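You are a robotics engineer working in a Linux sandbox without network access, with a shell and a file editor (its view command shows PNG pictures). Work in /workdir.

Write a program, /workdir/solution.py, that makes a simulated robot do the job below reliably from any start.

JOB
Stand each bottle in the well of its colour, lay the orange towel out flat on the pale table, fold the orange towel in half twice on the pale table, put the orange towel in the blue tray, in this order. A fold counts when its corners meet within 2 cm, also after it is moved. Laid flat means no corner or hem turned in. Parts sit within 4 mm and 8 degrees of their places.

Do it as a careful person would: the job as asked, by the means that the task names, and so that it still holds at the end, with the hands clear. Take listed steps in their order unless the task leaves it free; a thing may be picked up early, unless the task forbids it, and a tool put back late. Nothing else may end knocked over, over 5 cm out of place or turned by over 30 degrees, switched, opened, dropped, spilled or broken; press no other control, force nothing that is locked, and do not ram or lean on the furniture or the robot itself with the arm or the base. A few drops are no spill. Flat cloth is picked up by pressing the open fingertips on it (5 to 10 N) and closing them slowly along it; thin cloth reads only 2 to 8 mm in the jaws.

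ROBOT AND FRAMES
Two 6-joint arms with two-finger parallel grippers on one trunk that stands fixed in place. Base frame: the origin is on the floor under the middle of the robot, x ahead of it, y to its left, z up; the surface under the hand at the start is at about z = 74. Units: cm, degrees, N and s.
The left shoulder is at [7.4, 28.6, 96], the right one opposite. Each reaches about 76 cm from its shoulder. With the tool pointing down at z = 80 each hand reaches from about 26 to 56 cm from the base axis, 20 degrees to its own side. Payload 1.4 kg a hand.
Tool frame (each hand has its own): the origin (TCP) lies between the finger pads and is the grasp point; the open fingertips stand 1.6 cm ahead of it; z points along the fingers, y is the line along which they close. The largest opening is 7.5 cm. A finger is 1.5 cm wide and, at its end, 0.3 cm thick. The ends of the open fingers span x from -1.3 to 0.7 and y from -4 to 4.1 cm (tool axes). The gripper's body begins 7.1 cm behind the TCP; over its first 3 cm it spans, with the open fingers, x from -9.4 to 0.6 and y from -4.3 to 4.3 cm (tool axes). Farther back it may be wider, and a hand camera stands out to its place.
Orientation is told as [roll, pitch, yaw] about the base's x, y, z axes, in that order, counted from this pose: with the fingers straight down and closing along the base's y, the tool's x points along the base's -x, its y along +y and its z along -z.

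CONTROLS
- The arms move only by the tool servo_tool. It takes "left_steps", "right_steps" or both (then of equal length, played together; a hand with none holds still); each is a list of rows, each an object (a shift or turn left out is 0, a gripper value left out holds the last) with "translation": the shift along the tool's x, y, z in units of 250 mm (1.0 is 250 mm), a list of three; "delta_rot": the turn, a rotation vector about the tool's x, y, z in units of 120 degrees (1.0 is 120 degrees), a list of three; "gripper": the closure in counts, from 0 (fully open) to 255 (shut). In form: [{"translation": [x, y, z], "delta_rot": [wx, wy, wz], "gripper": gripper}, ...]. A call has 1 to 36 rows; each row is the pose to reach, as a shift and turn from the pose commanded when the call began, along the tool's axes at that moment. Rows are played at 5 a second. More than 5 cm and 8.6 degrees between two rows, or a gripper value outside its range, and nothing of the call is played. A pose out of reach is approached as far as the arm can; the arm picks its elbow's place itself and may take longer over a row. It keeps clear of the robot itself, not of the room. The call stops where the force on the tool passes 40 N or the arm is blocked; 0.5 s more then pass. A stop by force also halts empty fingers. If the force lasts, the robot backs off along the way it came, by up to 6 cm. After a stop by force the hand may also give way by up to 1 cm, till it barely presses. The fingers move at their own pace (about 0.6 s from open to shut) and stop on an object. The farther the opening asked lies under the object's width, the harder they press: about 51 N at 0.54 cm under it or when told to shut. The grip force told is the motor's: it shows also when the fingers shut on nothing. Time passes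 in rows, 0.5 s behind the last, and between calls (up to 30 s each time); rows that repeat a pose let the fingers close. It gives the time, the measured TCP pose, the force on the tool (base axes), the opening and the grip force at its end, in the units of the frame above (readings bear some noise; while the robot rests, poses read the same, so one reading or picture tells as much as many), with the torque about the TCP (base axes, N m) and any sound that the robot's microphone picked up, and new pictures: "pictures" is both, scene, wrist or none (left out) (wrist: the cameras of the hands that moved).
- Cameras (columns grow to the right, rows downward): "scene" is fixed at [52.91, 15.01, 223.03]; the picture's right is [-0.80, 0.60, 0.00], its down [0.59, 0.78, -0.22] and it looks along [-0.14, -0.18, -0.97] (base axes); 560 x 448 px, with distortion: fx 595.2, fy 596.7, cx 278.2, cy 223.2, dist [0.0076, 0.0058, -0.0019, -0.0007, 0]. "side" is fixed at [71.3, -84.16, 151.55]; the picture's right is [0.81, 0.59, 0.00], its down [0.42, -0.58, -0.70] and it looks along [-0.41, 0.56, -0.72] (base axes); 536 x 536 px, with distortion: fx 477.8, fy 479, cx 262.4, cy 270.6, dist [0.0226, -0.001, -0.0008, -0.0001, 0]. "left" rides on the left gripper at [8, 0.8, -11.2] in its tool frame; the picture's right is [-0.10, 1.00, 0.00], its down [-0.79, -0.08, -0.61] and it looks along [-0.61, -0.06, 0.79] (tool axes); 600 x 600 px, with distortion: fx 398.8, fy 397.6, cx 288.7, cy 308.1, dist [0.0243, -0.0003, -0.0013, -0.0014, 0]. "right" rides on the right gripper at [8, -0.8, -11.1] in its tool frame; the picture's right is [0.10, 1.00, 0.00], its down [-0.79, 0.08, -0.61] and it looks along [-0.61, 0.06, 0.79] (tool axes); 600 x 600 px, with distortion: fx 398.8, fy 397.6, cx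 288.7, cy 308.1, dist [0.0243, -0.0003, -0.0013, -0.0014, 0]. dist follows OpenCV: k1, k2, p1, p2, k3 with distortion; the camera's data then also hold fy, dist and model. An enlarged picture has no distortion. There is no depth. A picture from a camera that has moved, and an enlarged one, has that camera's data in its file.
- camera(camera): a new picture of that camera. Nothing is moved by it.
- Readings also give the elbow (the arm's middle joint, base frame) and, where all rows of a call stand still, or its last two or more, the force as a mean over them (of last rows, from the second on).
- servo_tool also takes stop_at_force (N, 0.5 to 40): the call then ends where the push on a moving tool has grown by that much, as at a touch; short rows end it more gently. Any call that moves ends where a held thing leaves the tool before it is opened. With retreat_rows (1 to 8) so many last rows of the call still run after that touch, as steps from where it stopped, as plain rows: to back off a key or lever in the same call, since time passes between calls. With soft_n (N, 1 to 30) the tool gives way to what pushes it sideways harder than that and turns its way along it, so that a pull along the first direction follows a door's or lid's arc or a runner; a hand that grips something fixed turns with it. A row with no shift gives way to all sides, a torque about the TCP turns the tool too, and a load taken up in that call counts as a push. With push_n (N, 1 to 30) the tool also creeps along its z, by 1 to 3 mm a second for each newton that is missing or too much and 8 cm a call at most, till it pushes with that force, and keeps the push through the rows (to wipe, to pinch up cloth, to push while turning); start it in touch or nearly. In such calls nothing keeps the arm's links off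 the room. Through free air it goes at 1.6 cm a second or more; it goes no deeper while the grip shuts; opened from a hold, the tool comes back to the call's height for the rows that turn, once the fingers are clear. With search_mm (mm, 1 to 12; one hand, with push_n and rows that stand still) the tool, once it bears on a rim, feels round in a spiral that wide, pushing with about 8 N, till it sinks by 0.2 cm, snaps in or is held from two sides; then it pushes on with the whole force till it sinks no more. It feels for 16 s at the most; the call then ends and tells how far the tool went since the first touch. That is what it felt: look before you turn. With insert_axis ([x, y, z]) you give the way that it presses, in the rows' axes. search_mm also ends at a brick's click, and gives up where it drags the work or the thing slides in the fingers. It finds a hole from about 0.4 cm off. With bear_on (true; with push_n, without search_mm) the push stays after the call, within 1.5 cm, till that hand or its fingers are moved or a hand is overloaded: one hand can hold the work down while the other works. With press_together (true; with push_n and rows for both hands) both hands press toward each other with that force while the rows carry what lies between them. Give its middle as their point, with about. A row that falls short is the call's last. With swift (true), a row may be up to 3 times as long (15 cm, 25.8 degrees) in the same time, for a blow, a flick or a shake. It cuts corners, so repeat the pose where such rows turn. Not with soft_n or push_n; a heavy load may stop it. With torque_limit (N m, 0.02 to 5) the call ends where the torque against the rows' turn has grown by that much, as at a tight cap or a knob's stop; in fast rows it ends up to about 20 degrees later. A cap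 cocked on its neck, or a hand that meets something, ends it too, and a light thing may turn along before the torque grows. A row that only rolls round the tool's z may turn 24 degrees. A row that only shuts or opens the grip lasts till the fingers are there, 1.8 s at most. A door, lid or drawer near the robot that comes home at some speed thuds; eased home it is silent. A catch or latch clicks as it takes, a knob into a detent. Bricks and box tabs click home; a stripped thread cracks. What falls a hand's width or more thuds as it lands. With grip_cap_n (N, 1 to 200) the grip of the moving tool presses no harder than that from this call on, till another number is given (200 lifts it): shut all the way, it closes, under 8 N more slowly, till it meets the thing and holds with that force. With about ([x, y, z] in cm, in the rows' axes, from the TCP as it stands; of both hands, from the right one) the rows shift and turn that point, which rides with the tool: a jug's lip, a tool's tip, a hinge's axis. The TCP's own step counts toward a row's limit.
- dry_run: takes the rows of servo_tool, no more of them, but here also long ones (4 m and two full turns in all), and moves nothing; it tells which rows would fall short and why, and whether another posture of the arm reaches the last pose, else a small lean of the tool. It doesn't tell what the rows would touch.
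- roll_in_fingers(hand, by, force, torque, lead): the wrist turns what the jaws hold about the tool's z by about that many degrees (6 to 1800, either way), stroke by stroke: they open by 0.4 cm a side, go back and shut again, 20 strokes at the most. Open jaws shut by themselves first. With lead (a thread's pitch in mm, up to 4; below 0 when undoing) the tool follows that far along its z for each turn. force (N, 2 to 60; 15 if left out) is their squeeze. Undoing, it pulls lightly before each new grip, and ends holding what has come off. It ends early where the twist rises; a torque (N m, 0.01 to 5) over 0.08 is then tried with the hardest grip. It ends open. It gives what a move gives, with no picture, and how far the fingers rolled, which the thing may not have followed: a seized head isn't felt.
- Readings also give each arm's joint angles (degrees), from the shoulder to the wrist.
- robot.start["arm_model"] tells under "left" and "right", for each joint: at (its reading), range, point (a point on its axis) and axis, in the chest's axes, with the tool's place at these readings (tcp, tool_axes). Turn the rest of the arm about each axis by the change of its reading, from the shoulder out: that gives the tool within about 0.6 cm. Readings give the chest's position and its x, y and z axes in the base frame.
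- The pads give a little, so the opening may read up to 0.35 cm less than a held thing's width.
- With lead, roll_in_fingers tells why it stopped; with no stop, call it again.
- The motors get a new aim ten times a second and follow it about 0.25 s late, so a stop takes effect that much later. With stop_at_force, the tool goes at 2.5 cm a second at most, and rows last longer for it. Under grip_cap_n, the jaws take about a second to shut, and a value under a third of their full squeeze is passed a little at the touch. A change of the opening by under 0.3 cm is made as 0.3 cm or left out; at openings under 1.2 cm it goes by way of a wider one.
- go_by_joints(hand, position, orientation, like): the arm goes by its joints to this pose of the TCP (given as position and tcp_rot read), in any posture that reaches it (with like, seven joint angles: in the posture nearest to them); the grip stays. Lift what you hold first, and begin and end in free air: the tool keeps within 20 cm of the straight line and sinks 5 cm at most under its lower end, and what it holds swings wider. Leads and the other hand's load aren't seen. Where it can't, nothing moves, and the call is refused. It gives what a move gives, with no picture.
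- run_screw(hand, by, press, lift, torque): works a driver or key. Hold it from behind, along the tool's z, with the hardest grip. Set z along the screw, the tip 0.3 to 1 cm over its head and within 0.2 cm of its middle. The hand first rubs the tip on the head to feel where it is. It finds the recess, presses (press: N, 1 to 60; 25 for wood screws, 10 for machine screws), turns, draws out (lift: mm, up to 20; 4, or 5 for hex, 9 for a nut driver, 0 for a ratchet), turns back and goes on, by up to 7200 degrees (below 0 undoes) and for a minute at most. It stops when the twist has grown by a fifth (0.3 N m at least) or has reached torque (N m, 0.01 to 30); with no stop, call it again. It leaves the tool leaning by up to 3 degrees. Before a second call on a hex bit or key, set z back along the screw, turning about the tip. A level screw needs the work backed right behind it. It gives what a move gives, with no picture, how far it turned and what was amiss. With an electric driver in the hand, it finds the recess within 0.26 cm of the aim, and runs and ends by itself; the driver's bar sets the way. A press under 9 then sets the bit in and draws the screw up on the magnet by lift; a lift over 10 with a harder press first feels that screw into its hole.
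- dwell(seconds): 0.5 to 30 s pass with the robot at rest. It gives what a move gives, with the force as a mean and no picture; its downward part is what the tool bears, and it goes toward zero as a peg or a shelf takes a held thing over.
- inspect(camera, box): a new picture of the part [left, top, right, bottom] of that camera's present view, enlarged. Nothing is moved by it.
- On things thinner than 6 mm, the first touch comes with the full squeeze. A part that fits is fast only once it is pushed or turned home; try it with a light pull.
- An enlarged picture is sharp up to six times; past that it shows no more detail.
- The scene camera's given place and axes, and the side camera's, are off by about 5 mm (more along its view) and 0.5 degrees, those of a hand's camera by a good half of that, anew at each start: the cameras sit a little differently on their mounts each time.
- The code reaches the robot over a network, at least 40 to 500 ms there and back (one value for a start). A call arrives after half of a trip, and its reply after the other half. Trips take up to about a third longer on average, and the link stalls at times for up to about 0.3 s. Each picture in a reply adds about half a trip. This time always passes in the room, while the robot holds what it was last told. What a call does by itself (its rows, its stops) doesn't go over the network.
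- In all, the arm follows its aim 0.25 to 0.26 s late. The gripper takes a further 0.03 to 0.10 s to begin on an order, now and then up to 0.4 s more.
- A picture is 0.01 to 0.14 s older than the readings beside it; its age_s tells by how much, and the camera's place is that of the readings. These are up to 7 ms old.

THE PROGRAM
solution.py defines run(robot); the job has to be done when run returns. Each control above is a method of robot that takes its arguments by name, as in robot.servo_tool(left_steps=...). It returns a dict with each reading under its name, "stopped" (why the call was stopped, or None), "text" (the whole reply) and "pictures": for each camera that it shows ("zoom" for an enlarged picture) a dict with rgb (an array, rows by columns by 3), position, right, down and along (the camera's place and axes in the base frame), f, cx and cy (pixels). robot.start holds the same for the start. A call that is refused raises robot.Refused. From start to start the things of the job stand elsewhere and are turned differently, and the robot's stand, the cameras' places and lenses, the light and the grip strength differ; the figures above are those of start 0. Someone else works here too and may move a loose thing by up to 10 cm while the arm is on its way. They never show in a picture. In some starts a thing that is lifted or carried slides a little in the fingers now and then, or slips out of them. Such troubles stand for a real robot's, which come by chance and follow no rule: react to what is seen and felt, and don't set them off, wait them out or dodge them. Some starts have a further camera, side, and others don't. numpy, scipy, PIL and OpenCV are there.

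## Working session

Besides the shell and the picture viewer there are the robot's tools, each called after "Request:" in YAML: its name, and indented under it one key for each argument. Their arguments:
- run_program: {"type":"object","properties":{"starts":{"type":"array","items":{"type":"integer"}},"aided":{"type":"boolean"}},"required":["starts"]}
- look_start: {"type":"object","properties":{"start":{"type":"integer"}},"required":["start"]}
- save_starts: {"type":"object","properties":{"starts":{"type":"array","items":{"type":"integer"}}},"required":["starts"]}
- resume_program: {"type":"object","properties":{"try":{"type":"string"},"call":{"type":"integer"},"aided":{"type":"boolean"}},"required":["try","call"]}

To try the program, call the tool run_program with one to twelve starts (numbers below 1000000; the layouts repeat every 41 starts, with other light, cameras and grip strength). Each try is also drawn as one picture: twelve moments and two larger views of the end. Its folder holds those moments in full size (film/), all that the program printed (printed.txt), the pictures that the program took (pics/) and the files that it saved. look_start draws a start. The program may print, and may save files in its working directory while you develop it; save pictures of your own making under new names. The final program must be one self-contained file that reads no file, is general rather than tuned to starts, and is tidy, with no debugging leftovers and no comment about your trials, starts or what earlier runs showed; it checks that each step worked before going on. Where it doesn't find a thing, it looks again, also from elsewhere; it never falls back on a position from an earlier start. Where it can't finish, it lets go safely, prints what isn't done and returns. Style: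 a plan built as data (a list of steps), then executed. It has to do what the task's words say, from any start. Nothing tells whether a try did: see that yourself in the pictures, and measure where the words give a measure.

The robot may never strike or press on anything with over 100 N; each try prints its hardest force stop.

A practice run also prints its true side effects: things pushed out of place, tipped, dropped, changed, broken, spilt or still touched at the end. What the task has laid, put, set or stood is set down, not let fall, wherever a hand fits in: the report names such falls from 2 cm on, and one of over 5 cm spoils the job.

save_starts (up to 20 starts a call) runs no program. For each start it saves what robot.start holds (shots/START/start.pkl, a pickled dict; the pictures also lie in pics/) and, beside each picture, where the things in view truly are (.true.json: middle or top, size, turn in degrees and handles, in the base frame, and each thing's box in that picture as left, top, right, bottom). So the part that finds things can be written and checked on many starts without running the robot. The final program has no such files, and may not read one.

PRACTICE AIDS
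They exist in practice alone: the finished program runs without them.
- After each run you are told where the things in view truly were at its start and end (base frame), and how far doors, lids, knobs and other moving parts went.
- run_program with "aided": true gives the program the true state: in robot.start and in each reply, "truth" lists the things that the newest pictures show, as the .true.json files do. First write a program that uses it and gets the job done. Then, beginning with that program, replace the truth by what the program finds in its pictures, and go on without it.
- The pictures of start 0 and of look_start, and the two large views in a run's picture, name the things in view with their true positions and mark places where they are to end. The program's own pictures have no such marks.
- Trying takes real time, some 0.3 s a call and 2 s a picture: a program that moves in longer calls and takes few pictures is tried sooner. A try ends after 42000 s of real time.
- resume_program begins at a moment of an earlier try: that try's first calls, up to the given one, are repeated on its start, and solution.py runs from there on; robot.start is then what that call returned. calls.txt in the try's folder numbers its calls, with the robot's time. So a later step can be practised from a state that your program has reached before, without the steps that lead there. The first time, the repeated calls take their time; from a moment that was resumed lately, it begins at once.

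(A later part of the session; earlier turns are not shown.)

View /workdir/start0/pics/000_scene.png

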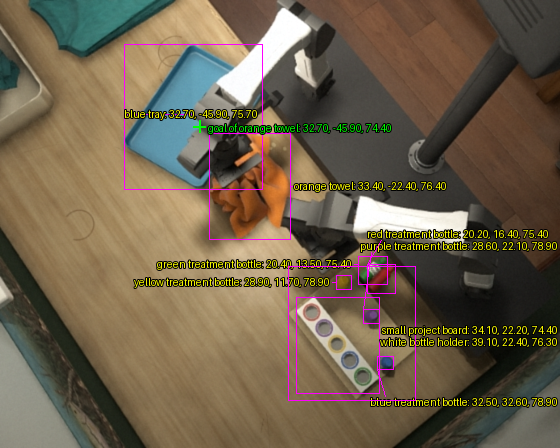

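```bash
cd /workdir && python3 dev/s2.py 4 460 079_start1:141:142 079_start10:149:150 079_start5:156:157 079_start6:192:193 079_start11:128:143 079_start4:128:142 079_start13:127:141 079_start7:127:141
```

```text
20
```

View /workdir/viz/a.jpg

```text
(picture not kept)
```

```bash
cd /workdir
cp -r src src_bak079; cat src/p4_see.py
```

```text
# ---------------------------------------------------------------- seeing rigid things

COLOURS = ("red", "purple", "yellow", "blue", "green")
# Hue, its tolerance and the least saturation, on logarithmic colour ratios.
HUES = {"red": (8, 20, 0.55), "purple": (-55, 25, 0.33), "yellow": (85, 13, 0.6),
        "blue": (-138, 26, 0.25), "green": (135, 22, 0.55), "orange": (49, 19, 0.52),
        "pale blue": (-157, 14, 0.22)}
TABLE = Grid((12, -85), (88, 64), 0.25)
BENCH = Grid((13, -12), (64, 64), 0.125)
DIRECTIONS = circle(1, count=36)[:, :2].T

BOTTLE_RADIUS, BOTTLE_HEIGHT = 1.45, 8.0
BOTTLE = np.vstack([circle(1.3), circle(1.42, 0.15), circle(1.42, 5.8), circle(0.83, 7.95)])
HOLDER_SIZE, BOARD_SIZE, TRAY_SIZE = np.array([[24.4, 5.6, 2.8], [26, 19, 0.9], [33, 24, 3.5]])
BOARD_Z = TABLE_Z + BOARD_SIZE[2]
WELLS = np.outer(np.arange(-2, 3), [4.8, 0, 0])
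RING_RADIUS, WELL_DEPTH = 1.91, 2.3
TRAY = np.vstack([corner + circle(2.2, z) for corner in rectangle(*TRAY_SIZE[:2] - 4.4)
                  for z in (2.0, TRAY_SIZE[2])])

# The pose of the holder's top face, and the place on it of each colour's well.
Holder = namedtuple("Holder", "pose wells")


def tint(view):
    return -np.diff(np.log(blurred(view.rgb, 0.7) * view.balance + 8), axis=-1) - [0.04, 0.08]


def coloured(view, colour, strength=1.0):
    hue, tolerance, least = HUES[colour]
    # Where strong light overexposes the towel, it pales and turns yellowish.
    tints, glare = tint(view), (view.rgb[..., 0] > 248) & (colour == "orange")
    return ((abs(wrapped(bearing(tints) - hue - 10 * glare)) < tolerance)
            & (norm(tints) > strength * least - 0.15 * glare))


def mask_from_above(view, mask, grid, z=TABLE_Z):
    return view.from_above(mask.astype(np.float32), grid, z) > 0.5


def broad_patches(view, colour):
    """Where a scene view shows more of a colour than a bottle has, with a margin."""
    broad = morph(mask_from_above(view, coloured(view, colour), TABLE), cv2.MORPH_ERODE, 9)
    return sample(morph(broad, cv2.MORPH_DILATE, 18), TABLE.pixel(view.table_points())) > 0.5


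def wooden(view):
    tints = tint(view)
    return ((abs(bearing(tints) - 65) < 25) & (abs(norm(tints) - 0.33) < 0.2)
            & (view.rgb[..., 1] * view.balance[1] > 55) & ~coloured(view, "orange"))


def moved(pose, change):
    """A pose that is shifted along the base's axes and turned about its own."""
    return Pose(pose.p + change[:3], pose.R @ turn_by(change[3:]))


def fit_outline(view, mask, shape, guess, spread, hidden=None):
    """The misfit and the pose at which a convex shape has the outline of the mask.

    spread tells how far each of the pose's six values may be from the guess.
    """
    outline = cv2.convexHull(np.argwhere(mask)[:, ::-1])[:, 0]
    seen = outline @ DIRECTIONS
    unseen = view.rgb.max(-1) == 0 if hidden is None else hidden | (view.rgb.max(-1) == 0)
    unseen[[0, -1]] = unseen[:, [0, -1]] = True
    cut_off = sample(morph(unseen, cv2.MORPH_DILATE, 3), outline[seen.argmax(0)]) > 0
    scale = norm(guess.p - view.pose.p) / view.K[0, 0]

    def misses(values):
        points = placed(moved(guess, values * spread), shape)
        over = (view.pixel(points) @ DIRECTIONS).max(0) - seen.max(0) - 0.3
        return np.where(cut_off, np.minimum(over, 0), over)

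    values = least_squares(lambda v: np.r_[misses(v) / 1.5, v], np.zeros(6), loss="soft_l1",
                           max_nfev=25).x
    return scale * np.sqrt(np.mean(misses(values) ** 2)), moved(guess, values * spread)


def ring_masks(view, grid, z):
    """For each colour, its thin traces on a grid."""
    masks = [mask_from_above(view, coloured(view, colour), grid, z) for colour in COLOURS]
    radius = round(0.45 / grid.step)
    return [mask & ~morph(morph(mask, cv2.MORPH_ERODE, radius), cv2.MORPH_DILATE, radius + 2)
            for mask in masks]


def find_holder(view):
    top = BOARD_Z + HOLDER_SIZE[2]
    off_ring = abs(norm(Grid.around([0, 0], 2.7, BENCH.step).points(0)) - RING_RADIUS)
    kernel = (off_ring < 0.25) / np.sum(off_ring < 0.25)
    rings = np.stack([cv2.filter2D(mask.astype(np.float32), -1, kernel)
                      for mask in ring_masks(view, BENCH, top)], -1)
    best = rings.max(-1)
    middles = BENCH.point(np.c_[np.unravel_index(np.argsort(-best, None)[:400], best.shape)], top)
    rows = middles[:, None, None] + WELLS @ turn_by(-np.arange(180)[:, None] * UP)
    scores = sample(best, BENCH.pixel(rows).reshape(len(middles), -1, 2)).reshape(-1, 5).sum(-1)
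    if scores.max() < 1.0:
        raise Trouble("the bottle holder is not in sight")
    row = rows.reshape(-1, 5, 3)[scores.argmax()]
    order = linear_sum_assignment(-sample(rings, BENCH.pixel(row)))[1]
    wells = {COLOURS[k]: well for k, well in zip(order, WELLS)}
    return fit_holder(view, Holder(frame(row[2], bearing(row[4] - row[0])), wells))


def fit_holder(view, holder):
    """The holder where this view shows its rings, which must be near where they are expected."""
    grid = Grid.around(holder.pose.p, 13.5, 0.06)
    spread = np.array([0.7, 0.7, 0.25, 1.0, 2.0, 2.0])
    traces = [grid.point(np.argwhere(mask)[::3], holder.pose.p[2])
              for mask in ring_masks(view, grid, holder.pose.p[2])]
    wells = np.repeat([holder.wells[colour] for colour in COLOURS], list(map(len, traces)), axis=0)
    rays = np.vstack(traces) - view.pose.p

    def off_ring(values):
        pose = moved(holder.pose, values * spread)
        eye, slopes = local(pose, view.pose.p), rays @ pose.R
        return norm(eye - slopes * eye[2] / slopes[:, 2:] - wells) - RING_RADIUS

    values = np.zeros(6)
    for band in (1.2, 0.6, 0.35):
        near = abs(off_ring(values)) < band
        if near.sum() < 250:
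            raise Trouble("the bottle holder is not where it was")
        weights = near * 40 / norm(rays)
        values = least_squares(lambda v: np.r_[weights * off_ring(v), v], values).x
    if near.sum() < 0.75 * np.sum(abs(off_ring(values)) < 0.8):
        raise Trouble("the bottle holder is not where it was")
    dbg("holder fit", near.sum(), np.sum(abs(off_ring(values)) < 0.8), off_ring(values)[near].std(), values * spread)  #dbg
    return holder._replace(pose=moved(holder.pose, values * spread))


def bottle_mask(view, colour, holder, region, barred=False):
    """What a view shows of a bottle within the hull of some points, without its well's ring."""
    mask = coloured(view, colour) & (hull_mask(view.rgb.shape, view.pixel(region)) > barred)
    well = holder.wells[colour]
    scale = view.K[0, 0] / norm(placed(holder.pose, well) - view.pose.p)
    marks = np.vstack([well + circle(2.7), well + rectangle(4, 5.6) - 2.5 * UP])
    mask &= (~hull_mask(mask.shape, view.pixel(placed(holder.pose, marks)))
             | morph(mask, cv2.MORPH_OPEN, int(np.ceil(0.33 * scale))))
    scale = view.K[0, 0] / norm(np.mean(region, axis=0) - view.pose.p)
    parts = patches(mask, 0.25 * scale ** 2)
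    if not parts or parts[0].sum() < 2 * scale ** 2:
        raise Trouble(f"the {colour} bottle is not in sight")
    apart = cv2.distanceTransform((~parts[0]).astype(np.uint8), cv2.DIST_L2, 3) / scale
    return np.any([part for part in parts if apart[part].min() < 2.9], axis=0)


def lying_pose(spot, facing):
    return Pose(spot + BOTTLE_RADIUS * UP - BOTTLE_HEIGHT / 2 * heading(facing),
                turn_by(np.multiply.outer(facing, UP)) @ turn("y", 90))


def stands(bottle):
    return bottle.R[2, 2] > 0.7


def refit_bottle(view, mask, guess, hidden=None):
    """Fit a resting bottle, which can only be shifted and turned on what bears it."""
    spread = np.array([3, 3, 0, 0 if stands(guess) else 30, 0, 0])
    return fit_outline(view, mask, BOTTLE, guess, spread, hidden)


def shows_seated(view, room, colour):
    """Whether a bottle's top shows over its well, if only palely where it glints."""
    top = placed(room.over_well(colour, -WELL_DEPTH), np.vstack([circle(1, 6.1), circle(0.6, 7.5)]))
    return sample(coloured(view, colour, 0.45), view.pixel(top)).mean() > 0.75


def find_bottle(view, room, colour):
    """The pose of a bottle: its origin is the middle of its bottom, and z points to its cap."""
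    if shows_seated(view, room, colour):
        return room.over_well(colour, -WELL_DEPTH)
    region = placed(room.wall, rectangle(90, 100) + [0, -50.1, 2])
    mask = bottle_mask(view, colour, room.holder, region, broad_patches(view, "pale blue"))
    middle = np.argwhere(mask).mean(0)[::-1]
    foot = view.point(middle, BOARD_Z + 3.8)
    trace = view.point(np.argwhere(mask)[:, ::-1], TABLE_Z + BOTTLE_RADIUS)
    along = bearing(np.linalg.eigh(np.cov(trace.T))[1][:, 2])
    foot, spot = (at_height(point, room.ground(point)) for point in (foot, trace.mean(0)))
    guesses = [frame(foot, 0), lying_pose(spot, along), lying_pose(spot, along + 180)]
    others = np.any([coloured(view, other) for other in COLOURS if other != colour], axis=0)
    fits = [refit_bottle(view, mask, guess, others) for guess in guesses]
    pose = min(fits, key=lambda fit: fit[0])[1]
    level = room.ground(placed(pose, 3 * UP)) + BOTTLE_RADIUS * (not stands(pose))
    misfit, pose = refit_bottle(view, mask, Pose(at_height(pose.p, level), pose.R), others)
    dbg("bottle", colour, [round(fit[0], 2) for fit in fits], pose.p, pose.R[:, 2])  #dbg
    if misfit > 0.65:
        raise Trouble(f"the {colour} bottle cannot be made out")
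    return pose


def find_board(view, holder):
    """The pose of the board along which the holder lies, from its four faint edges."""
    grid = Grid.around(holder.pose.p, 38, 0.2)
    bare = morph(mask_from_above(view, wooden(view), grid, BOARD_Z), cv2.MORPH_ERODE, 3)
    shades = np.dstack([np.log(view.rgb.mean(2) + 8), 3 * tint(view)]).astype(np.float32)
    shades = blurred(view.from_above(shades, grid, BOARD_Z), 1.0)
    slopes = [bare[..., None] * np.clip(np.gradient(shades, axis=k), -0.03, 0.03) for k in (0, 1)]
    cells = np.round(BOARD_SIZE[:2] / grid.step).astype(int)
    offsets = grid.points(0) - at_height(holder.pose.p, 0)
    candidates = []
    for yaw in bearing(holder.pose.R[:, 0]) + np.arange(-36, 37, 1.5):
        R = turn("z", yaw)
        pixels = grid.pixel(holder.pose.p + offsets @ R.T)
        score = -9.0 * (norm(offsets) > 20)
        for k, window in enumerate([(cells[1], 1), (1, cells[0])]):
            across = sample(R[0, k] * slopes[0] + R[1, k] * slopes[1], pixels)
            edge = np.sqrt(norm(cv2.blur(across, window)))
            score += np.roll(edge, cells[k] // 2, k) + np.roll(edge, -cells[k] // 2, k)
        middle = holder.pose.p + R @ offsets.reshape(-1, 3)[score.argmax()]
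        candidates.append((score.max(), Pose(at_height(middle, TABLE_Z), R)))
    return max(candidates, key=lambda candidate: candidate[0])[1]


def find_wall(view):
    """A frame at the table's left end, where a wall stands; its y points into the wall."""
    wood = morph(mask_from_above(view, wooden(view), TABLE), cv2.MORPH_OPEN, 3)
    top = (patches(wood) or [wood])[0]
    rows = np.arange(30, 200, 5)
    ends = TABLE.point(np.c_[rows, top.shape[1] - top[rows, ::-1].argmax(1)])
    lines = [frame(end, facing) for end in ends for facing in range(-4, 5)]

    def support(line):
        beyond = local(line, ends)[:, 1]
        return np.sum(abs(beyond) < 0.3) - 2 * np.sum(beyond > 1)

    return max(lines, key=support)


def find_tray(view, hidden):
    region = hull_mask(view.rgb.shape, view.pixel(TABLE.corners()))
    scale = view.K[0, 0] / (view.pose.p[2] - TABLE_Z)
    parts = patches(morph(coloured(view, "pale blue") & region, cv2.MORPH_OPEN, 2), 12 * scale ** 2)
    if not parts or parts[0].sum() < 80 * scale ** 2:
        raise Trouble("the blue tray is not in sight")
    # An arm or the towel may cut the tray's picture in pieces.
    middles = [np.argwhere(part).mean(0) / scale for part in parts]
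    mask = np.any([part for part, at in zip(parts, middles) if norm(at - middles[0]) < 32], axis=0)
    trace = view.point(np.argwhere(mask)[:, ::-1], TABLE_Z + TRAY_SIZE[2])
    middle, _, yaw = cv2.minAreaRect(trace[:, :2].astype(np.float32))
    misfit, pose = min((fit_outline(view, mask, TRAY, frame(at_height(middle, TABLE_Z), facing),
                                    np.array([20, 20, 0, 0, 0, 60]), hidden | coloured(view, "orange"))
                        for facing in (0, yaw, yaw + 90)), key=lambda fit: fit[0])
    dbg("tray", misfit, pose.p, bearing(pose.R[:, 0]))  #dbg
    if misfit > 0.8:
        raise Trouble("the blue tray cannot be made out")
    return frame(pose.p, (bearing(pose.R[:, 0]) + 90) % 180 - 90)


def slab(pose, size, rounding=0.0, berth=0.0):
    return Box(shifted(pose, size[2] / 2 * UP), size / 2 - rounding, rounding, berth)


def tray_walls(tray):
    length, width, height = TRAY_SIZE
    return [slab(shifted(tray, tray.R @ [x * length / 2, y * width / 2, 0]),
                 np.array([abs(y) * length, abs(x) * width, height]) + 0.2)
            for x, y in ((1, 0), (-1, 0), (0, 1), (0, -1))]


class Room:
    """What is known of the things of the job."""

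    def __init__(self):
        self.wall = self.board = self.tray = self.holder = self.held = None
        self.bottles, self.tries, self.calibrated, self.tray_shift = {}, Counter(), False, 0.0
        # Points of the towel, its outline and its top layer's, and how it was last handled.
        self.cloth, self.towel, self.top = np.zeros((0, 3)), None, None
        self.misses, self.laid, self.lead, self.layers = 0, None, "right", 1
        # The corners under a fold that is yet to be measured, the far corners' places layer by
        # layer, and the widest gap between them.
        self.under, self.stack, self.gap = None, np.zeros((1, 2, 2)), np.inf

    def in_tray(self):
        """The share of the towel's outline that lies within the tray."""
        if not (self.towel and self.tray):
            return 0.0
        return np.all(abs(local(self.tray, self.towel.points))[:, :2] < TRAY_SIZE[:2] / 2, axis=1).mean()

    def off_towel(self, points):
        return np.min(norm(points[:, None] - self.cloth), axis=1, initial=99)

    def ground(self, point):
        on_board = np.all(abs(local(self.board, point))[..., :2] < BOARD_SIZE[:2] / 2 + 0.7, -1)
        return np.where(on_board, BOARD_Z, TABLE_Z)

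    def over_well(self, colour, height, facing=0):
        pose, wells = self.holder
        return Pose(placed(pose, wells[colour] + height * UP), pose.R @ turn("z", facing))

    def seated(self, colour):
        bottle = self.bottles.get(colour)
        return bool(bottle and norm(bottle.p - self.over_well(colour, -WELL_DEPTH).p) < 0.7)

    def obstacles(self, but=()):
        berth = 1.2 * all(map(self.seated, COLOURS))
        boxes = {colour: Box(Pose(placed(bottle, 4 * UP), bottle.R), 2.8 * UP, BOTTLE_RADIUS, berth)
                 for colour, bottle in self.bottles.items()}
        if self.wall:
            boxes["wall"] = slab(shifted(self.wall, [0, 5, -10]), np.array([200, 10, 200]))
        if self.holder:
            boxes["holder"] = slab(shifted(self.holder.pose, -HOLDER_SIZE[2] * UP), HOLDER_SIZE)
        if self.board:
            boxes["board"] = slab(self.board, BOARD_SIZE)
        if self.tray:
            boxes["tray"] = slab(self.tray, TRAY_SIZE, 0.5, 0.8)
        if "tray" not in but and self.in_tray() > 0.4:
            return self.obstacles([*but, "tray"]) + tray_walls(self.tray)
        return [box for name, box in boxes.items() if name not in but]
```

```bash
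cd /workdir && cat src/p2_reach.py && sed -n 1,135p src/p8_towel.py
```

```text
# ---------------------------------------------------------------- reaching past things

# berth is the further room that a hand's bulk leaves, as its shape is known less well than the fingers'.
Box = namedtuple("Box", "pose half rounding berth", defaults=[0.0])


def ball(centre, radius):
    return Box(Pose(centre, np.eye(3)), np.zeros(3), radius)


def box_distance(box, points):
    over = np.abs(local(box.pose, points)) - box.half
    return norm(np.maximum(over, 0)) + np.minimum(over.max(-1), 0) - box.rounding


# The plate that bears the arms, the mast between them, and the unseen corner behind the left one.
OWN_BODY = [Box(frame([0, 0, 82.5], 0), np.array([16.7, 60, 3.7]), 0),
            Box(frame([-6, 0, 125], 0), np.array([4, 3, 40]), 2),
            Box(frame([-20, 46, 120], 0), np.array([20, 6, 30]), 0)]
ARM_RADIUS = 4.6
# Distance from the fingertip, and the finger's breadth and thickness there.
FINGER_SHAPE = [(0.15, 1.5, 0.3), (1, 1.9, 0.45), (2, 2.4, 0.7), (3, 3.5, 1), (4, 4.8, 1.4),
                (5.5, 7, 2.2)]
# Balls (x, y, z, radius) for the gripper's body, its motor, the wrist and the camera.
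HAND_BULK = ([(x, y, -7.4, 1.5) for x in (-0.8, -4.4, -8) for y in (-3.1, 0, 3.1)]
             + [(-4.4, 0, -11.5, 3.3), (*WRIST, 3.5), (4, 0, -11.5, 1.5), (8.9, 0, -12.3, 2.3)])
# A few large balls for the room that the hands leave each other.
HAND_ROOM = [(0, 0, -1, 3.5), (-4.8, 0, -7.5, 8.3), (*WRIST, 4), (8.9, 0, -12.3, 4.2)]


def hand_balls(opening=None):
    """Balls that stand for a hand; without an opening, for shut fingers and only coarsely."""
    if opening is None:
        return [(0, 0, 0.6, 1), (-1, 0, -3, 2.2)] + HAND_BULK
    return [(0.7 - thick / 2 - share * (broad - thick), side * (opening + thick) / 2,
             FINGERTIP[2] - back, thick / 2) for back, broad, thick in FINGER_SHAPE
            for share in (0, 0.5, 1) for side in (-1, 1)] + HAND_BULK


def arm_balls(hand, poses, balls):
    """Centres and radii of a hand's balls in these poses, and of seven more for the forearm."""
    balls = np.array(balls, float)
    elbow, end, motor, _ = skeleton(hand, inverse(hand, poses))
    centres = poses.p[..., None, :] + balls[:, :3] @ np.swapaxes(poses.R, -1, -2)
    return (np.concatenate([centres, motor[..., None, :], np.linspace(end, elbow, 6, axis=-2)], -2),
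            np.r_[balls[:, 3], [3.8] * 7])


def clearance(hand, poses, obstacles, opening=None, other=None):
    """For each pose, the least gap to the table, the obstacles, the robot and the other hand."""
    centres, radii = arm_balls(hand, poses, hand_balls(opening))
    bulk = np.arange(len(radii), 0, -1) <= 7 + len(HAND_BULK)
    gaps = [box_distance(box, centres) - radii - box.berth * bulk for box in OWN_BODY + obstacles]
    gaps.append((centres[..., 2] - TABLE_Z - radii)[..., bulk])
    near = centres[..., :-7, :] - shoulder(hand)
    for link in (centres[..., -1:, :] - shoulder(hand), -10 * UP):
        share = np.clip((near * link).sum(-1) / (link * link).sum(-1), 0, 1)
        gaps.append(norm(near - share[..., None] * link) - ARM_RADIUS - radii[:-7])
    if other is not None:
        centres, radii = arm_balls(hand, poses, HAND_ROOM)
        others, sizes = arm_balls(opposite(hand), other, HAND_ROOM)
        gaps.append((norm(centres[..., None, :] - others) - sizes).min(-1) - radii)
    return np.min([gap.min(-1) for gap in gaps], axis=0)


def opposite(hand):
    return "right" if hand == "left" else "left"


def tightness(gap):
    return np.where(gap > 0.15, 5 * np.clip(1 - gap / 2.5, 0, 1) ** 2, np.inf)


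def awkwardness(rig, hand, poses, obstacles, opening=None, other=None):
    """A cost for each pose that rises near obstacles and the joints' ends, to infinity."""
    slack = rig.arms[hand].slack(poses)
    cost = np.where(slack > 1.5, 4 * np.clip(1 - slack / 14, 0, 1) ** 2, np.inf)
    fit = np.isfinite(cost)
    if fit.any():
        cost[fit] += tightness(clearance(hand, chosen(poses, fit), obstacles, opening, other))
    return cost


def swing(hand, a, b, count):
    """Waypoints from pose a to pose b, with all joints turning evenly."""
    return [forward(hand, q)
            for q in np.linspace(inverse(hand, a), inverse(hand, b), count + 1)[1:]]


def route(rig, hand, goal, obstacles):
    """Six waypoints that take a raised hand to a raised goal, clear of the obstacles."""
    arm = rig.arms[hand]
    straight = arm.between(arm.aim, goal, np.arange(1, 7) / 6)
    ends = inverse(hand, stacked([arm.aim, goal]))
    ways = [swing(hand, arm.aim, goal, 6), [chosen(straight, k) for k in range(6)]]
    for facing in (-20 * HANDS[hand], ends[:, 0].mean()):
        ahead = forward(hand, [facing, 12, 96, 62, 0, ends[:, 5].mean()])
        ways.append(swing(hand, arm.aim, ahead, 3) + swing(hand, ahead, goal, 3))

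    def risk(way):
        poses = stacked([pose for a, b in zip([arm.aim] + way, way) for pose in swing(hand, a, b, 2)])
        room = np.minimum(clearance(hand, poses, obstacles, arm.opening),
                          3 + poses.p[:, 2] - min(arm.aim.p[2], goal.p[2], TRAVEL_Z + 3))
        return round(np.sum(np.maximum(1.5 - room, 0) ** 3))

    return min(ways, key=risk)


def approach(rig, goals, obstacles, **options):
    """Take raised hands to raised goals: together, or else one after the other, or else back again."""
    def ways(hands):
        return {hand: route(rig, hand, goals[hand], obstacles) for hand in hands}

    def astray(hand):
        return norm(rig.arms[hand].pose.p - goals[hand].p) > 2

    starts = {hand: rig.arms[hand].aim for hand in goals}
    stopped = rig.move(ways(goals), **options)
    if stopped == OUT_OF_REACH:
        for hand in (*goals, *goals):
            stopped = rig.move(ways([hand]), **options)
    for hand in filter(astray, goals):
        stopped = stopped or rig.move({hand: [goals[hand]]}, **options)
    if stopped or any(map(astray, goals)):
        for hand, start in starts.items():
            rig.move({hand: route(rig, hand, start, obstacles)})
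        raise Trouble(stopped or "the arms are in each other's way")


def descend(rig, hand, goal, tolerance):
    """Ease a hand straight down to its goal."""
    above = rig.arms[hand].pose.p[2] - goal.p[2]
    if above > 2:
        rig.go(hand, *(shifted(goal, z * UP) for z in (0.6 * above, 1.2, 0)))
    rig.settle(hand, goal, tolerance)


def raise_hands(rig, obstacles, hands=tuple(HANDS)):
    """Draw low hands up to the height at which they pass over everything."""
    ways = {}
    for hand in hands:
        arm = rig.arms[hand]
        rise = TRAVEL_Z - placed(arm.aim, FINGERTIP)[2]
        if rise > 1:
            shift = at_height(combinations((-6, -3, 0, 3, 6), (-6, -3, 0, 3, 6)).T, rise)
            turns = np.tile(arm.aim.R, (len(shift), 1, 1))
            cost = norm(shift[:, :2]) + sum(np.minimum(awkwardness(
                rig, hand, Pose(arm.aim.p + share * shift, turns), obstacles, arm.opening), 30)
                for share in (0.3, 0.6, 1))
            ways[hand] = [shifted(arm.aim, shift[cost.argmin()])]
    if ways and rig.move(ways):
        for hand, way in ways.items():
            rig.move({hand: way})


# Joint angles that hold an arm over the robot's own plate, or folded back behind it.
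RESTING = {
    "left": [(-60, -3, 103, 70, 0, 0), (-85, -3, 103, 70, 0, 0), (-6, -55, 135, -60, 0, 0)],
    "right": [(-50, -3, 103, 70, 0, 0), (-90, -3, 103, 70, 0, 0), (-115, -3, 103, 70, 0, 0)],
}


def make_way(rig, hand, obstacles):
    """Rest a raised hand on its own side, unless it is there already."""
    if HANDS[hand] * rig.arms[hand].pose.p[1] < 25:
        rest = max(RESTING[hand], key=lambda q: -abs(q[0] - 40 * HANDS[hand]))
        approach(rig, {hand: forward(hand, rest)}, obstacles)


def hidden_by(hand, pose, eye, points):
    """Which points an arm in this pose hides from the eye."""
    centres, radii = arm_balls(hand, pose, hand_balls())
    centres = np.vstack([centres, np.linspace(centres[-1], shoulder(hand), 6)]) - eye
    widths = np.arcsin(np.minimum((np.r_[radii, [ARM_RADIUS] * 6] + 1.5) / norm(centres), 1))
    return (unit(points - eye) @ unit(centres).T > np.cos(widths)).any(-1)


def behind_arms(rig, points):
    return np.any([hidden_by(hand, arm.pose, rig.scene.pose.p, points)
                   for hand, arm in rig.arms.items()], axis=0)


def clear_view(rig, points, obstacles, hands=tuple(HANDS)):
    """Rest those arms that hide any of these points from the scene camera; they must be raised."""
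    ways = {}
    for hand in hands:
        now = inverse(hand, rig.arms[hand].aim)
        best = min([now] + RESTING[hand], key=lambda q: 1e-4 * np.abs(now - q).max()
                   + hidden_by(hand, forward(hand, q), rig.scene.pose.p, points).mean())
        if best is not now:
            ways[hand] = route(rig, hand, forward(hand, best), obstacles)
    if ways:
        rig.travel(ways)


# ---------------------------------------------------------------- laying the towel flat

WORK_AREA = Grid((17, -62), (70, 16), 4)
HIGH_REACH = 73.8


def survey_tray(rig, room):
    for _ in range(3):
        view = rig.look(TABLE.corners())
        with contextlib.suppress(Trouble):
            room.tray = find_tray(view, behind_arms(rig, view.table_points()))
            break
    return view


def survey_towel(rig, room):
    """With the arms out of the way, find the tray and the towel's outline, and check the bottles."""
    raise_hands(rig, room.obstacles())
    clear_view(rig, np.vstack([*WORK_AREA.points(), placed(room.holder.pose, WELLS + 5 * UP)]),
               room.obstacles())
    view, hidden = survey_tray(rig, room), partial(behind_arms, rig)
    rough = find_towel(view, hidden).points[::8]
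    view = rig.look(np.vstack([rough + way for way in circle(3, count=8)]))
    room.towel = find_towel(view, hidden, room.layers * LAYER)
    room.top = find_top(view, room.towel, room.layers * LAYER)
    if room.under is not None:
        measure_fold(room)
    dbg_towel(room)  #dbg
    if not all(shows_seated(view, room, colour) for colour in filter(room.seated, COLOURS)):
        dbg("RESURVEY")  #dbg
        room.bottles = {}
        survey_bench(rig, room)


def plan_lane(obstacles):
    """The room beside the flat towel where it fits best, and the frame of its near edge there."""
    x, y, facing = combinations((23, 25, 27), np.arange(-24, 3, 0.5), range(-16, 17, 4))
    x += abs(facing) / 5
    hems = at_height(combinations(np.linspace(-3, 48, 35), TOWEL_WIDTH * np.r_[-0.5, 0.5]).T, 0)
    points = at_height(np.c_[x, y], BOARD_Z)[:, None] + hems @ turn_by(-facing[:, None] * UP)
    gap = np.min([box_distance(box, at_height(points, box.pose.p[2])).min(1) for box in obstacles], 0)
    best = np.argmin(np.maximum(6 - gap, 0) ** 2 + 99 * (gap < -0.4) + ((x - 23) / 2) ** 2
                     + ((y + 5) / 8) ** 2 + (facing / 8) ** 2)
    return gap[best], frame([x[best], y[best], TABLE_Z], facing[best])


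def push_tray(rig, room, by):
    """Push the tray's outer wall: from within to move it aside, and from without to bring it back."""
    before, obstacles = room.tray.p, room.obstacles(but=["tray"])
    wall = -TRAY_SIZE[1] / 2 + 0.2 + 0.9 * np.sign(by)
    tips = placed(room.tray, [[0, wall + 2 * np.sign(by), 2], [0, wall - by, 2]])
    yaw, lean = combinations(bearing(room.tray.R[:, 1]) - np.r_[0, 180], range(-24, 25, 8))[..., None]
    ways = tip_pose(tips, attitude(yaw + [0, 0], lean))
    cost = (lean[:, 0] / 10) ** 2 + awkwardness(rig, "right", ways, obstacles, 7.0).max(1)
    cost += awkwardness(rig, "right", aloft(chosen(ways, np.s_[:, 0])), obstacles, 7.0)
    dbg("push tray", by, cost.min(), yaw[cost.argmin()], lean[cost.argmin()])  #dbg
    if np.isinf(cost.min()):
        raise Trouble("the tray's wall is out of reach")
    start, end = (chosen(ways, (cost.argmin(), k)) for k in (0, 1))
    hover(rig, {"right": start}, room.obstacles(), 7.0)
    rig.go("right", start, stop_at_force=12)
    room.tray_shift += by
    rig.move({"right": [end, shifted(end, unit(start.p - end.p))]}, speed=5)
    rig.move({"right": [shifted(rig.arms["right"].aim, 4 * UP)]})
    survey_towel(rig, room)
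    dbg("tray moved", (before - room.tray.p) @ room.tray.R)  #dbg
    room.tray_shift += np.clip((before - room.tray.p) @ room.tray.R[:, 1] / by - 1, -1, 0.3) * by


def spare_room(room, by=0.0):
    """The room beside the flat towel if the tray is moved aside by so much."""
    tray = slab(shifted(room.tray, -by * room.tray.R[:, 1]), TRAY_SIZE, 0.5)
    return plan_lane(room.obstacles(but=["tray"]) + [tray])[0]


def make_room(rig, room):
    """Move the tray aside as far as the towel needs, over bare table only."""
    need = next((by for by in (3, 4.5, 6, 7.5, 9) if spare_room(room, by) > 4.3), 10)
    beyond = TRAY_SIZE[1] / 2 + np.arange(3.0, need + 2)
    rows = placed(room.tray, at_height(combinations(-beyond, range(-17, 18))[::-1].T, 0))
    clear_view(rig, rows, room.obstacles())
    view = rig.look(rows)
    taken = (sample(wooden(view), view.pixel(rows)) < 0.5) & view.shows(rows, 2) & ~behind_arms(rig, rows)
    blocked = beyond[taken.reshape(len(beyond), -1).mean(1) > 0.15] - TRAY_SIZE[1] / 2
    dbg("make room", need, taken.reshape(len(beyond), -1).mean(1))  #dbg
    by = np.min(blocked - 1.5, initial=need)
    if by < 1:
        raise Trouble("there is no bare table beside the tray")
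    push_tray(rig, room, by)


def confirm_towel(rig, room, hand, point):
    """Make sure, by the camera of a hovering hand, that the towel still lies as it did at this point."""
    view, loop = rig.hand_view(hand), room.towel.points
    inward = unit(np.cross(UP, np.roll(loop, -8, 0) - np.roll(loop, 8, 0)))
    near = norm((loop - point)[:, :2]) < 9
    bare = wooden(view) & (tint(view)[..., 0] < 0.24)
    cloth = coloured(view, "orange") & (view.rgb[..., 0] > 110)
    for depth, wrong in ((2.5, bare), (-2.5, cloth)):
        probes = np.array([at_height(loop + depth * inward, z)[near] for z in (TABLE_Z, point[2])])
        seen = view.shows(probes).all(0)
        dbg("confirm", hand, depth, seen.sum(), np.sum(sample(wrong, view.pixel(probes)).min(0) > 0.5))  #dbg
        if np.sum(sample(wrong, view.pixel(probes)).min(0) > 0.5) > 0.3 * seen.sum() + 3:
            raise Trouble("the towel is not where it was")


def take_corners(rig, room, corners, pinches, then, freedom):
    """Pinch up two corners of the towel; gives the hands' poses, and the points that they pinned."""
    cost, poses = plan_pinches(rig, pinches, room.obstacles(), freedom, then, play=3.3 * freedom)
    dbg("take corners", cost, {h: (yaw_of(p.R).round(), p.R[:, 2]) for h, p in poses.items()})  #dbg
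    if np.isinf(cost):
        raise Trouble("the towel's corners are out of reach")
    hover(rig, poses, room.obstacles(), pinches["left"].opening)
    for hand, corner in zip(HANDS, corners):
        confirm_towel(rig, room, hand, at_height(corner, pinches[hand].anchor[2] + 0.8))
    pinned = pinch_cloth(rig, pinches, poses)
    dbg_hold(rig)  #dbg
    return poses, pinned


def corner_pairs(outline):
    """Pairs of a left and a right corner, the likeliest ends of a near, short edge first."""
    pairs = []
    for left, right in itertools.permutations(find_corners(outline), 2):
        line, apart = edge_between(left.point, right.point), norm(left.point - right.point)
        facing = abs(bearing(line.R[:, 0]))
        if facing < 100 and 9 < apart < 36:
            cloth = local(line, outline.points)[:, 0]
            doubt = (np.sqrt(min(left.flaw, 16)) + np.sqrt(min(right.flaw, 16))
                     + max(facing - 30, 0) / 10 + line.p[0] / 4 + min(-cloth.min(), cloth.max()) / 3
                     + abs(apart - TOWEL_WIDTH) / (4 if apart < TOWEL_WIDTH else 2))
            pairs.append((doubt, left, right))
    return [pair[1:] for pair in sorted(pairs, key=lambda pair: pair[0])]
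```

```bash
cd /workdir && ls shots | tr '\n' ' '; ls shots/1 shots/1/pics; sed -n 1,60p dev/w.py 2>/dev/null | cut -c1-200; cat dev/w.sh; grep -n "^class\|^def\|    def " src/p1_base.py | tr '\n' ';' | cut -c1-3000
```

```text
0 1 10 11 12 13 14 15 16 17 18 19 2 20 21 22 23 24 25 26 27 28 29 3 4 5 6 7 8 9 shots/1:
pics
start.pkl

shots/1/pics:
000_left.json
000_left.png
000_left.true.json
000_right.json
000_right.png
000_right.true.json
000_scene.json
000_scene.png
000_scene.true.json
000_side.json
000_side.png
000_side.true.json
#!/bin/bash
export OMP_NUM_THREADS=1 OPENBLAS_NUM_THREADS=1; cd /workdir
(python3 dev/w1.py $(seq 0 14) > /tmp/a.txt 2>&1 & python3 dev/w1.py $(seq 15 29) > /tmp/b.txt 2>&1; wait); cat /tmp/a.txt /tmp/b.txt | awk '/!!/{n++; if(n<=2)print; next}{if(n||$0!~/\[\]/)print;n=0}' | cut -c1-200
34:class Trouble(Exception):;40:def turn(axes, degrees):;44:def turn_by(vector):;49:def turn_vector(matrix):;53:def norm(v):;57:def unit(v):;61:def heading(degrees):;66:def bearing(v):;70:def wrapped(degrees):;74:def at_height(p, z):;79:def attitude(yaw, lean=0.0, side=0.0):;86:def yaw_of(R):;91:def combinations(*values):;95:def tip_pose(tip, R):;99:def frame(origin, facing):;103:def shifted(pose, by):;107:def placed(pose, points):;111:def chosen(poses, index):;115:def stacked(poses):;119:def local(pose, points):;123:def circle(radius, z=0.0, count=24):;127:def rectangle(length, width):;133:def shoulder(hand):;137:def skeleton(hand, q):;142:    def link(length, degrees):;154:def forward(hand, q):;158:def inverse(hand, pose):;176:def joint_slack(q):;182:def joint_errors(q, errors):;197:class Arm:;200:    def __init__(self, hand, reading):;209:    def take(self, reading):;215:    def truly(self, pose, errors=None):;219:    def joints_for(self, pose):;223:    def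 slack(self, pose):;226:    def command(self, pose):;233:    def camera_pose(self, read, errors):;239:    def pose(self):;243:    def aim(self):;247:    def tip(self):;250:    def between(self, a, b, fractions):;266:class Grid:;269:    def __init__(self, low, high, step):;274:    def around(cls, centre, radius, step):;277:    def point(self, cells, z=TABLE_Z):;280:    def points(self, z=TABLE_Z):;283:    def corners(self, z=TABLE_Z):;286:    def pixel(self, points):;290:class View:;293:    def __init__(self, rgb, K, pose):;298:    def of(cls, picture):;307:    def pixel(self, points):;311:    def ray(self, pixels):;314:    def point(self, pixels, z):;318:    def table_points(self):;321:    def shows(self, points, border=0):;325:    def from_above(self, image, grid, z=TABLE_Z):;336:def sample(image, pixels):;343:def blurred(image, sigma):;347:def morph(mask, operation, radius):;352:def hull_mask(shape, pixels):;358:def patches(mask, least=1):;370:class Rig:;373:    def __init__(self, robot):;379:    def call(self, control, **arguments):;389:    def look(self, points):;405:    def look_around(self, centre, radius):;408:    def hand_view(self, hand):;415:    def commands(self, ways, speed):;420:        def told(hand, goal, count):;424:        def excess(leg):;441:    def steps(self, hand, poses, openings=None):;449:    def move(self, ways, speed=23.0, opening=None, rest=0, loaded=False, **options):;482:    def travel(self, ways, **options):;488:    def go(self, hand, *poses, **options):;491:    def settle(self, hand, goal, tolerance):;501:    def set_jaws(self, hands, opening, **options):;505:    def allows(self, hand, poses):;
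```

```bash
cd /workdir && cat dev/w1.py | cut -c1-260; sed -n 370,516p src/p1_base.py; sed -n 79,131p src/p1_base.py | grep -v '^$'
```

```text
# offline: towel motions with ideal perception
import sys,time,os; sys.path.insert(0,'/workdir/dev');os.chdir('/tmp')
from b1 import *
from v import views
def sheet(pose,l,w):
    r=placed(pose,rectangle(l,w));P=np.vstack([np.linspace(a,b,int(norm(a-b)*4),endpoint=False) for a,b in zip(r,np.roll(r,-1,0))]);return Outline(P,np.ones(len(P),bool))
v=[v for v in views('006_start7') if v.n==26][0];heap=find_towel(v,lambda P:P[:,0]<0)
S={}
sol.measure_fold=lambda room:0
sol.VERBOSE=os.environ.get("V")
sol.survey_towel=lambda rig,room,h=0:(raise_hands(rig,room.obstacles()),clear_view(rig,WORK_AREA.points(),room.obstacles()))
sol.confirm_towel=lambda *a:0;sol.survey_tray=lambda *a:0
sol.find_far_edge=lambda o,near,w:Pose(placed(near,[S['far'],0,0]),near.R)
sol.find_free_edge=lambda o,near,w:Pose(placed(near,[2,0,0]),near.R);sol.find_crease=lambda *a:np.zeros(2);sol.find_towel=lambda *a:room.towel
_carry=sol.carry
def carry2(rig,st,ob,*a,**k):
    if 'stop_at_force' in k:
        t,f=st[0];m=(t['left'].p+t['right'].p)/2;sp=next(S['spans']);st=[({h:Pose(m+unit(p.p-m)*sp/2,p.R) for h,p in t.items()},f)]
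    _carry(rig,st,ob,*a,**k)
sol.carry=carry2
_sl=sol.slide_towel
def sl(rig,room,now,t,p,h,*a):
    _sl(rig,room,now,t,p,h,*a);room.towel=sheet(Pose(placed(lane,[16.3,0,0]),lane.R),44.8,29.3) if 1 else sheet(Pose(placed(lane,[15,0,0]),lane.R@turn('z',-72)),14.8,22.2)
sol.slide_towel=sl
_catch=sol.catch_lowest
def catch2(*a): _catch(*a);S['L'].pop(0)
sol.catch_lowest=catch2
Rig.hand_view=lambda r,h:r.arms[h].camera_pose(r.arms[h].read,r.arms[h].errors)
sol.sight_lowest=lambda cam:(cam.p,unit(max((a.tip for a in rig.arms.values()),key=lambda p:p[2])-S['L'][0]*UP+(3+s%4)*heading(s*77)-cam.p))
_ex=sol.exchange_corner
def ex(rig,room,lane,yaws,hand): S['side']=HANDS[hand];r=_ex(rig,room,lane,yaws,hand);S['side']=0;return r
sol.exchange_corner=ex
_tr=sol.trail_corner
def tr(rig,room,lane,hand): S['trail']=HANDS[hand];r=_tr(rig,room,lane,hand);S['trail']=0;return r
sol.trail_corner=tr
_dbg=sol.dbg
def dbg2(*a):
    _dbg(*a)
    if a[0]=='MISHAP': out.append(str(a[1]))
    if a[0]=='end': out.append(('end',round(float(a[2]),1)))
    if a[0]=='  carry' and a[2]>9: out.append(('carry',a[1][-1][1].round(),round(float(a[2]),1)))
    if a[0]=='in reach' and a[2]>5 and (a[1]==2 or a[2]<99): out.append((a[1],round(float(a[2]),1)))
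    if a[0]=='slide': out.append(('slide',round(float(a[4]),1)))
sol.dbg=dbg2
Rig.look=lambda s,p:None
sol.PICS=False;sol._true_towel=lambda:''
for s in map(int,sys.argv[1:]) if sys.argv[1:] else range(30):
    room=true_room(s);room.bottles={c:room.over_well(c,-WELL_DEPTH) for c in COLOURS};F=Fake(s);rig=Rig(F)
    room.tray=frame(room.tray.p,(bearing(room.tray.R[:,0])+90)%180-90);out=[];t0=time.time()
    def do(n,f):
        if os.environ.get('ONLY') and n not in os.environ['ONLY'].split(','): return
        room.layers=1
        try: sol.survey_towel(rig,room);f()
        except Trouble as e: out.append((n,str(e)))
    by=0 if spare_room(room)>3.6 else next((by for by in (3, 4.5, 6, 7.5, 9) if spare_room(room, by) > 4.3), 10)
    if by: do('push',lambda:push_tray(rig,room,by));room.tray=shifted(room.tray,-by*room.tray.R[:,1])
    gap,lane=plan_lane(room.obstacles())
    room.towel=heap._replace(points=heap.points-heap.points.mean(0)+at_height(common.truth(s)['orange towel']['centre'],74))
    def diamond(p,f): return sheet(frame(placed(lane,p)+7*heading(bearing(lane.R[:,0])+f),bearing(lane.R[:,0])+f+45),10,10)
    sol.find_towel=lambda *a:diamond([31+s%3,6*S['trail'],0],140+s%5*20) if S.get('trail') else diamond([6+s%3*3,S['side']*(14-s%4*2),0],-45*S['side']) if S.get('side') else room.towel
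    seq=iter([diamond([6+s%3*3,-14+s%4*2,0],45)]);S['spans']=iter([25]);S['L']=[50] if s%2 else [28+s%5*4,50,51]
    do('short',lambda:flatten_towel(rig,room))
    seq=iter([diamond([8,-12,0],45)]*2);S['spans']=iter([42,25]);S['L']=[30+s%5*3,44,50,49,50] if s%2 else [52,49]
    room.towel=sheet(frame(placed(lane,[36,-8,0]),30),20,20);room.laid=shake_out;do('far',lambda:flatten_towel(rig,room))
    room.laid=None;seq=iter([])
    room.towel=sheet(Pose(placed(lane,[24,0,0]),lane.R),32,29.3)
    do('shake1',lambda:flatten_towel(rig,room))
    room.laid=shake_out;do('draw',lambda:flatten_towel(rig,room))
    room.towel=sheet(Pose(placed(lane,[22.8,0,0]),lane.R),44.8,29.3);S['far']=34;do('fold1',lambda:fold_towel(FIRST_FOLD,rig,room))
    room.towel=sheet(Pose(placed(lane,[22.8,0,0]),lane.R),22.2,29.4);S['far']=22.2;F.hold=0.8;do("fold2",lambda:fold_towel(SECOND_FOLD,rig,room))
    room.towel=sheet(Pose(placed(lane,[28.3,0,0]),lane.R),11.2,29.4);F.hold=1;do('put',lambda:put_in_tray(rig,room))
    if by: do('back',lambda:push_tray(rig,room,-by))
    print(s,by,'gap %.1f'%gap,lane.p[:2],bearing(lane.R[:,0]).round(),out,'%.0fs sim %.0fs cpu'%(F.t,time.time()-t0),flush=True)
class Rig:
    """The robot's controls in terms of true poses and calibrated views."""

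    def __init__(self, robot):
        self.robot = robot
        self.arms = {hand: Arm(hand, robot.start) for hand in HANDS}
        self.scene = View.of(robot.start["pictures"]["scene"])
        self.balance = {camera: np.ones(3) for camera in ("scene", *HANDS)}

    def call(self, control, **arguments):
        try:
            reply = getattr(self.robot, control)(**arguments)
        except self.robot.Refused as refusal:
            raise Trouble(f"{control} was refused: {refusal}") from None
        for arm in self.arms.values():
            if arm.hand + "_position" in reply:
                arm.take(reply)
        return reply

    def look(self, points):
        """An enlarged scene picture that takes in these points."""
        px = self.scene.pixel(points)
        size = np.array(self.scene.rgb.shape[1::-1])
        span = size * np.clip((np.ptp(px, axis=0) / size).max(), 1 / 6, 1)
        corner = np.clip((px.min(0) + px.max(0) - span) / 2, 0, size - span)
        if span[0] > 0.9 * size[0]:
            picture = self.call("camera", camera="scene")["pictures"]["scene"]
        else:
            box = [int(v) for v in (*corner, *(corner + span))]
            picture = self.call("inspect", camera="scene", box=box)["pictures"]["zoom"]
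        view = View.of(picture)
        view.pose, view.balance = self.scene.pose, self.balance["scene"]
        dbg_view(self, view, "scene")  #dbg
        return view

    def look_around(self, centre, radius):
        return self.look(centre + circle(radius))

    def hand_view(self, hand):
        view = View.of(self.call("camera", camera=hand)["pictures"][hand])
        arm = self.arms[hand]
        view.pose, view.balance = arm.camera_pose(arm.read, arm.errors), self.balance[hand]
        dbg_view(self, view, hand)  #dbg
        return view

    def commands(self, ways, speed):
        """For each hand, the poses to tell it row by row so that it passes its waypoints."""
        rows = {hand: [] for hand in ways}
        now = {hand: self.arms[hand].told for hand in ways}

        def told(hand, goal, count):
            arm = self.arms[hand]
            return arm.between(now[hand], arm.command(goal), np.linspace(0, 1, count + 1))

        def excess(leg):
            angles = norm(turn_vector(leg.R[:-1].transpose(0, 2, 1) @ leg.R[1:]))
            return max(norm(np.diff(leg.p, axis=0)).max() / min(speed / 5, 4.8), angles.max() / 8.3)

        for goals in zip(*ways.values()):
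            count = 12
            for attempt in range(6):
                legs = [told(hand, goal, count) for hand, goal in zip(ways, goals)]
                worst = max(map(excess, legs))
                if attempt and worst <= 1:
                    break
                count = max(1, int(np.ceil(count * worst)))
            for hand, leg in zip(ways, legs):
                rows[hand] += [Pose(p, R) for p, R in zip(leg.p[1:], leg.R[1:])]
                now[hand] = rows[hand][-1]
        return rows

    def steps(self, hand, poses, openings=None):
        origin = self.arms[hand].told
        steps = [{"translation": (local(origin, pose.p) / 25).tolist(),
                  "delta_rot": (turn_vector(origin.R.T @ pose.R) / 120).tolist()} for pose in poses]
        for step, opening in zip(steps, [] if openings is None else openings):
            step["gripper"] = int(round(255 * np.clip(1 - opening / FULL_OPENING, 0, 1)))
        return steps

    def move(self, ways, speed=23.0, opening=None, rest=0, loaded=False, **options):
        """Lead hands through their waypoints together; gives the reason if that was cut short.

        opening is one width for all rows, or a list of widths for the first rows.
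        loaded tells that the hands press or pull, and so may rest away from their aim.
        """
        rows = self.commands(ways, speed)
        count = max(len(next(iter(rows.values()))), np.size(opening)) + rest
        rows = {hand: poses + poses[-1:] * (count - len(poses)) for hand, poses in rows.items()}
        if opening is not None:
            opening = np.pad(np.atleast_1d(opening), (0, count), "edge")
        for first in range(0, count, 36):
            part = slice(first, first + 36)
            widths = None if opening is None else opening[part]
            steps = {hand + "_steps": self.steps(hand, rows[hand][part], widths) for hand in rows}
            reply = self.call("servo_tool", **steps, **options)
            stopped = OUT_OF_REACH if OUT_OF_REACH in reply["text"] else reply["stopped"]
            for hand in rows:
                arm, goal = self.arms[hand], rows[hand][part][-1]
                if norm(arm.read.p - goal.p) > 1.5 and not (stopped or loaded or options):
                    self.call("dwell", seconds=0.8)
                dbg_move(self, hand, goal, reply, options)  #dbg
                missed = (norm(arm.read.p - goal.p) > 0.45
                          or norm(turn_vector(goal.R.T @ arm.read.R)) > 1.5)
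                unturned = norm(turn_vector(goal.R.T @ arm.told.R)) < 1
                if stopped or "push_n" in options or missed and not loaded:
                    arm.told = Pose(arm.read.p, goal.R if options and unturned else arm.read.R)
                else:
                    arm.told = goal
            if stopped:
                return stopped
        return None

    def travel(self, ways, **options):
        """A move that has to run to its end."""
        stopped = self.move(ways, **options)
        if stopped:
            raise Trouble(stopped)

    def go(self, hand, *poses, **options):
        self.travel({hand: poses}, **options)

    def settle(self, hand, goal, tolerance):
        """Make up for what friction and sag leave between a hand and its goal, short of a touch."""
        arm = self.arms[hand]
        for _ in range(4):
            miss, twist = goal.p - arm.pose.p, turn_vector(goal.R @ arm.pose.R.T)
            there = norm(miss * [1, 1, 0.5]) < tolerance and norm(twist) < 12 * tolerance
            if there or miss[2] < -0.25 and arm.force[2] > 5:
                break
            self.go(hand, Pose(arm.aim.p + 0.8 * miss, turn_by(0.6 * twist) @ arm.aim.R))

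    def set_jaws(self, hands, opening, **options):
        return self.move({hand: [self.arms[hand].aim] for hand in hands}, opening=opening,
                         **options)

    def allows(self, hand, poses):
        """Whether the robot's own check finds these poses in reach, one after the other."""
        arm = self.arms[hand]
        steps = self.steps(hand, [arm.command(pose) for pose in poses])
        try:
            text = self.call("dry_run", **{hand + "_steps": steps})["text"]
        except Trouble:
            return False
        dbg("dry run", poses[-1].p, text)  #dbg
        return "fall short" not in text


def attitude(yaw, lean=0.0, side=0.0):
    """Axes of a tool turned by yaw, whose fingers lean toward yaw and to the left of that."""
    yaw, lean, side = np.broadcast_arrays(yaw, lean, side)
    return (turn_by(yaw[..., None] * UP) @ turn_by(np.stack([side, -lean, 0 * yaw], -1))
            @ FINGERS_DOWN)
def yaw_of(R):
    M = R @ FINGERS_DOWN
    return np.degrees(np.arctan2(M[..., 1, 0] - M[..., 0, 1], M[..., 0, 0] + M[..., 1, 1]))
def combinations(*values):
    return np.array(list(itertools.product(*values)), float).T
def tip_pose(tip, R):
    return Pose(np.asarray(tip, float) - R @ FINGERTIP, R)
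def frame(origin, facing):
    return Pose(np.asarray(origin, float), turn("z", facing))
def shifted(pose, by):
    return Pose(pose.p + by, pose.R)
def placed(pose, points):
    return pose.p + np.asarray(points, float) @ pose.R.T
def chosen(poses, index):
    return Pose(poses.p[index], poses.R[index])
def stacked(poses):
    return Pose(*map(np.array, zip(*poses)))
def local(pose, points):
    return (points - pose.p) @ pose.R
def circle(radius, z=0.0, count=24):
    return radius * heading(np.arange(count) * 360 / count) + z * UP
def rectangle(length, width):
    return np.array([[1, 1, 0], [-1, 1, 0], [-1, -1, 0], [1, -1, 0]]) * [length / 2, width / 2, 0]
# ---------------------------------------------------------------- arm model
```

```bash
cd /workdir && cat > dev/lay.py <<'E'
import sys;sys.path.insert(0,'/workdir/dev')
from sol import *
import pickle,json
ims=[]
G=Grid((5,-92),(88,22),0.4)
for s in range(30):
    st=pickle.load(open(f'/workdir/shots/{s}/start.pkl','rb'))
    v=View.of(st['pictures']['scene'])
    im=v.from_above(v.rgb,G)[::-1,::-1,::-1].copy()
    for y in (-80,-60,-40,-20,0):
        for x in (20,40,60):
            p=G.pixel(np.array([x,y,74.]));cv2.circle(im,(int(im.shape[1]-1-p[0]),int(im.shape[0]-1-p[1])),2,(0,0,255),-1)
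    cv2.putText(im,str(s),(3,18),0,0.7,(0,255,255),2);ims.append(im)
cv2.imwrite('/workdir/viz/a.jpg',np.vstack([np.hstack(ims[k:k+6]) for k in range(0,30,6)]))
E
python3 dev/lay.py
```

```text
(no output)
```

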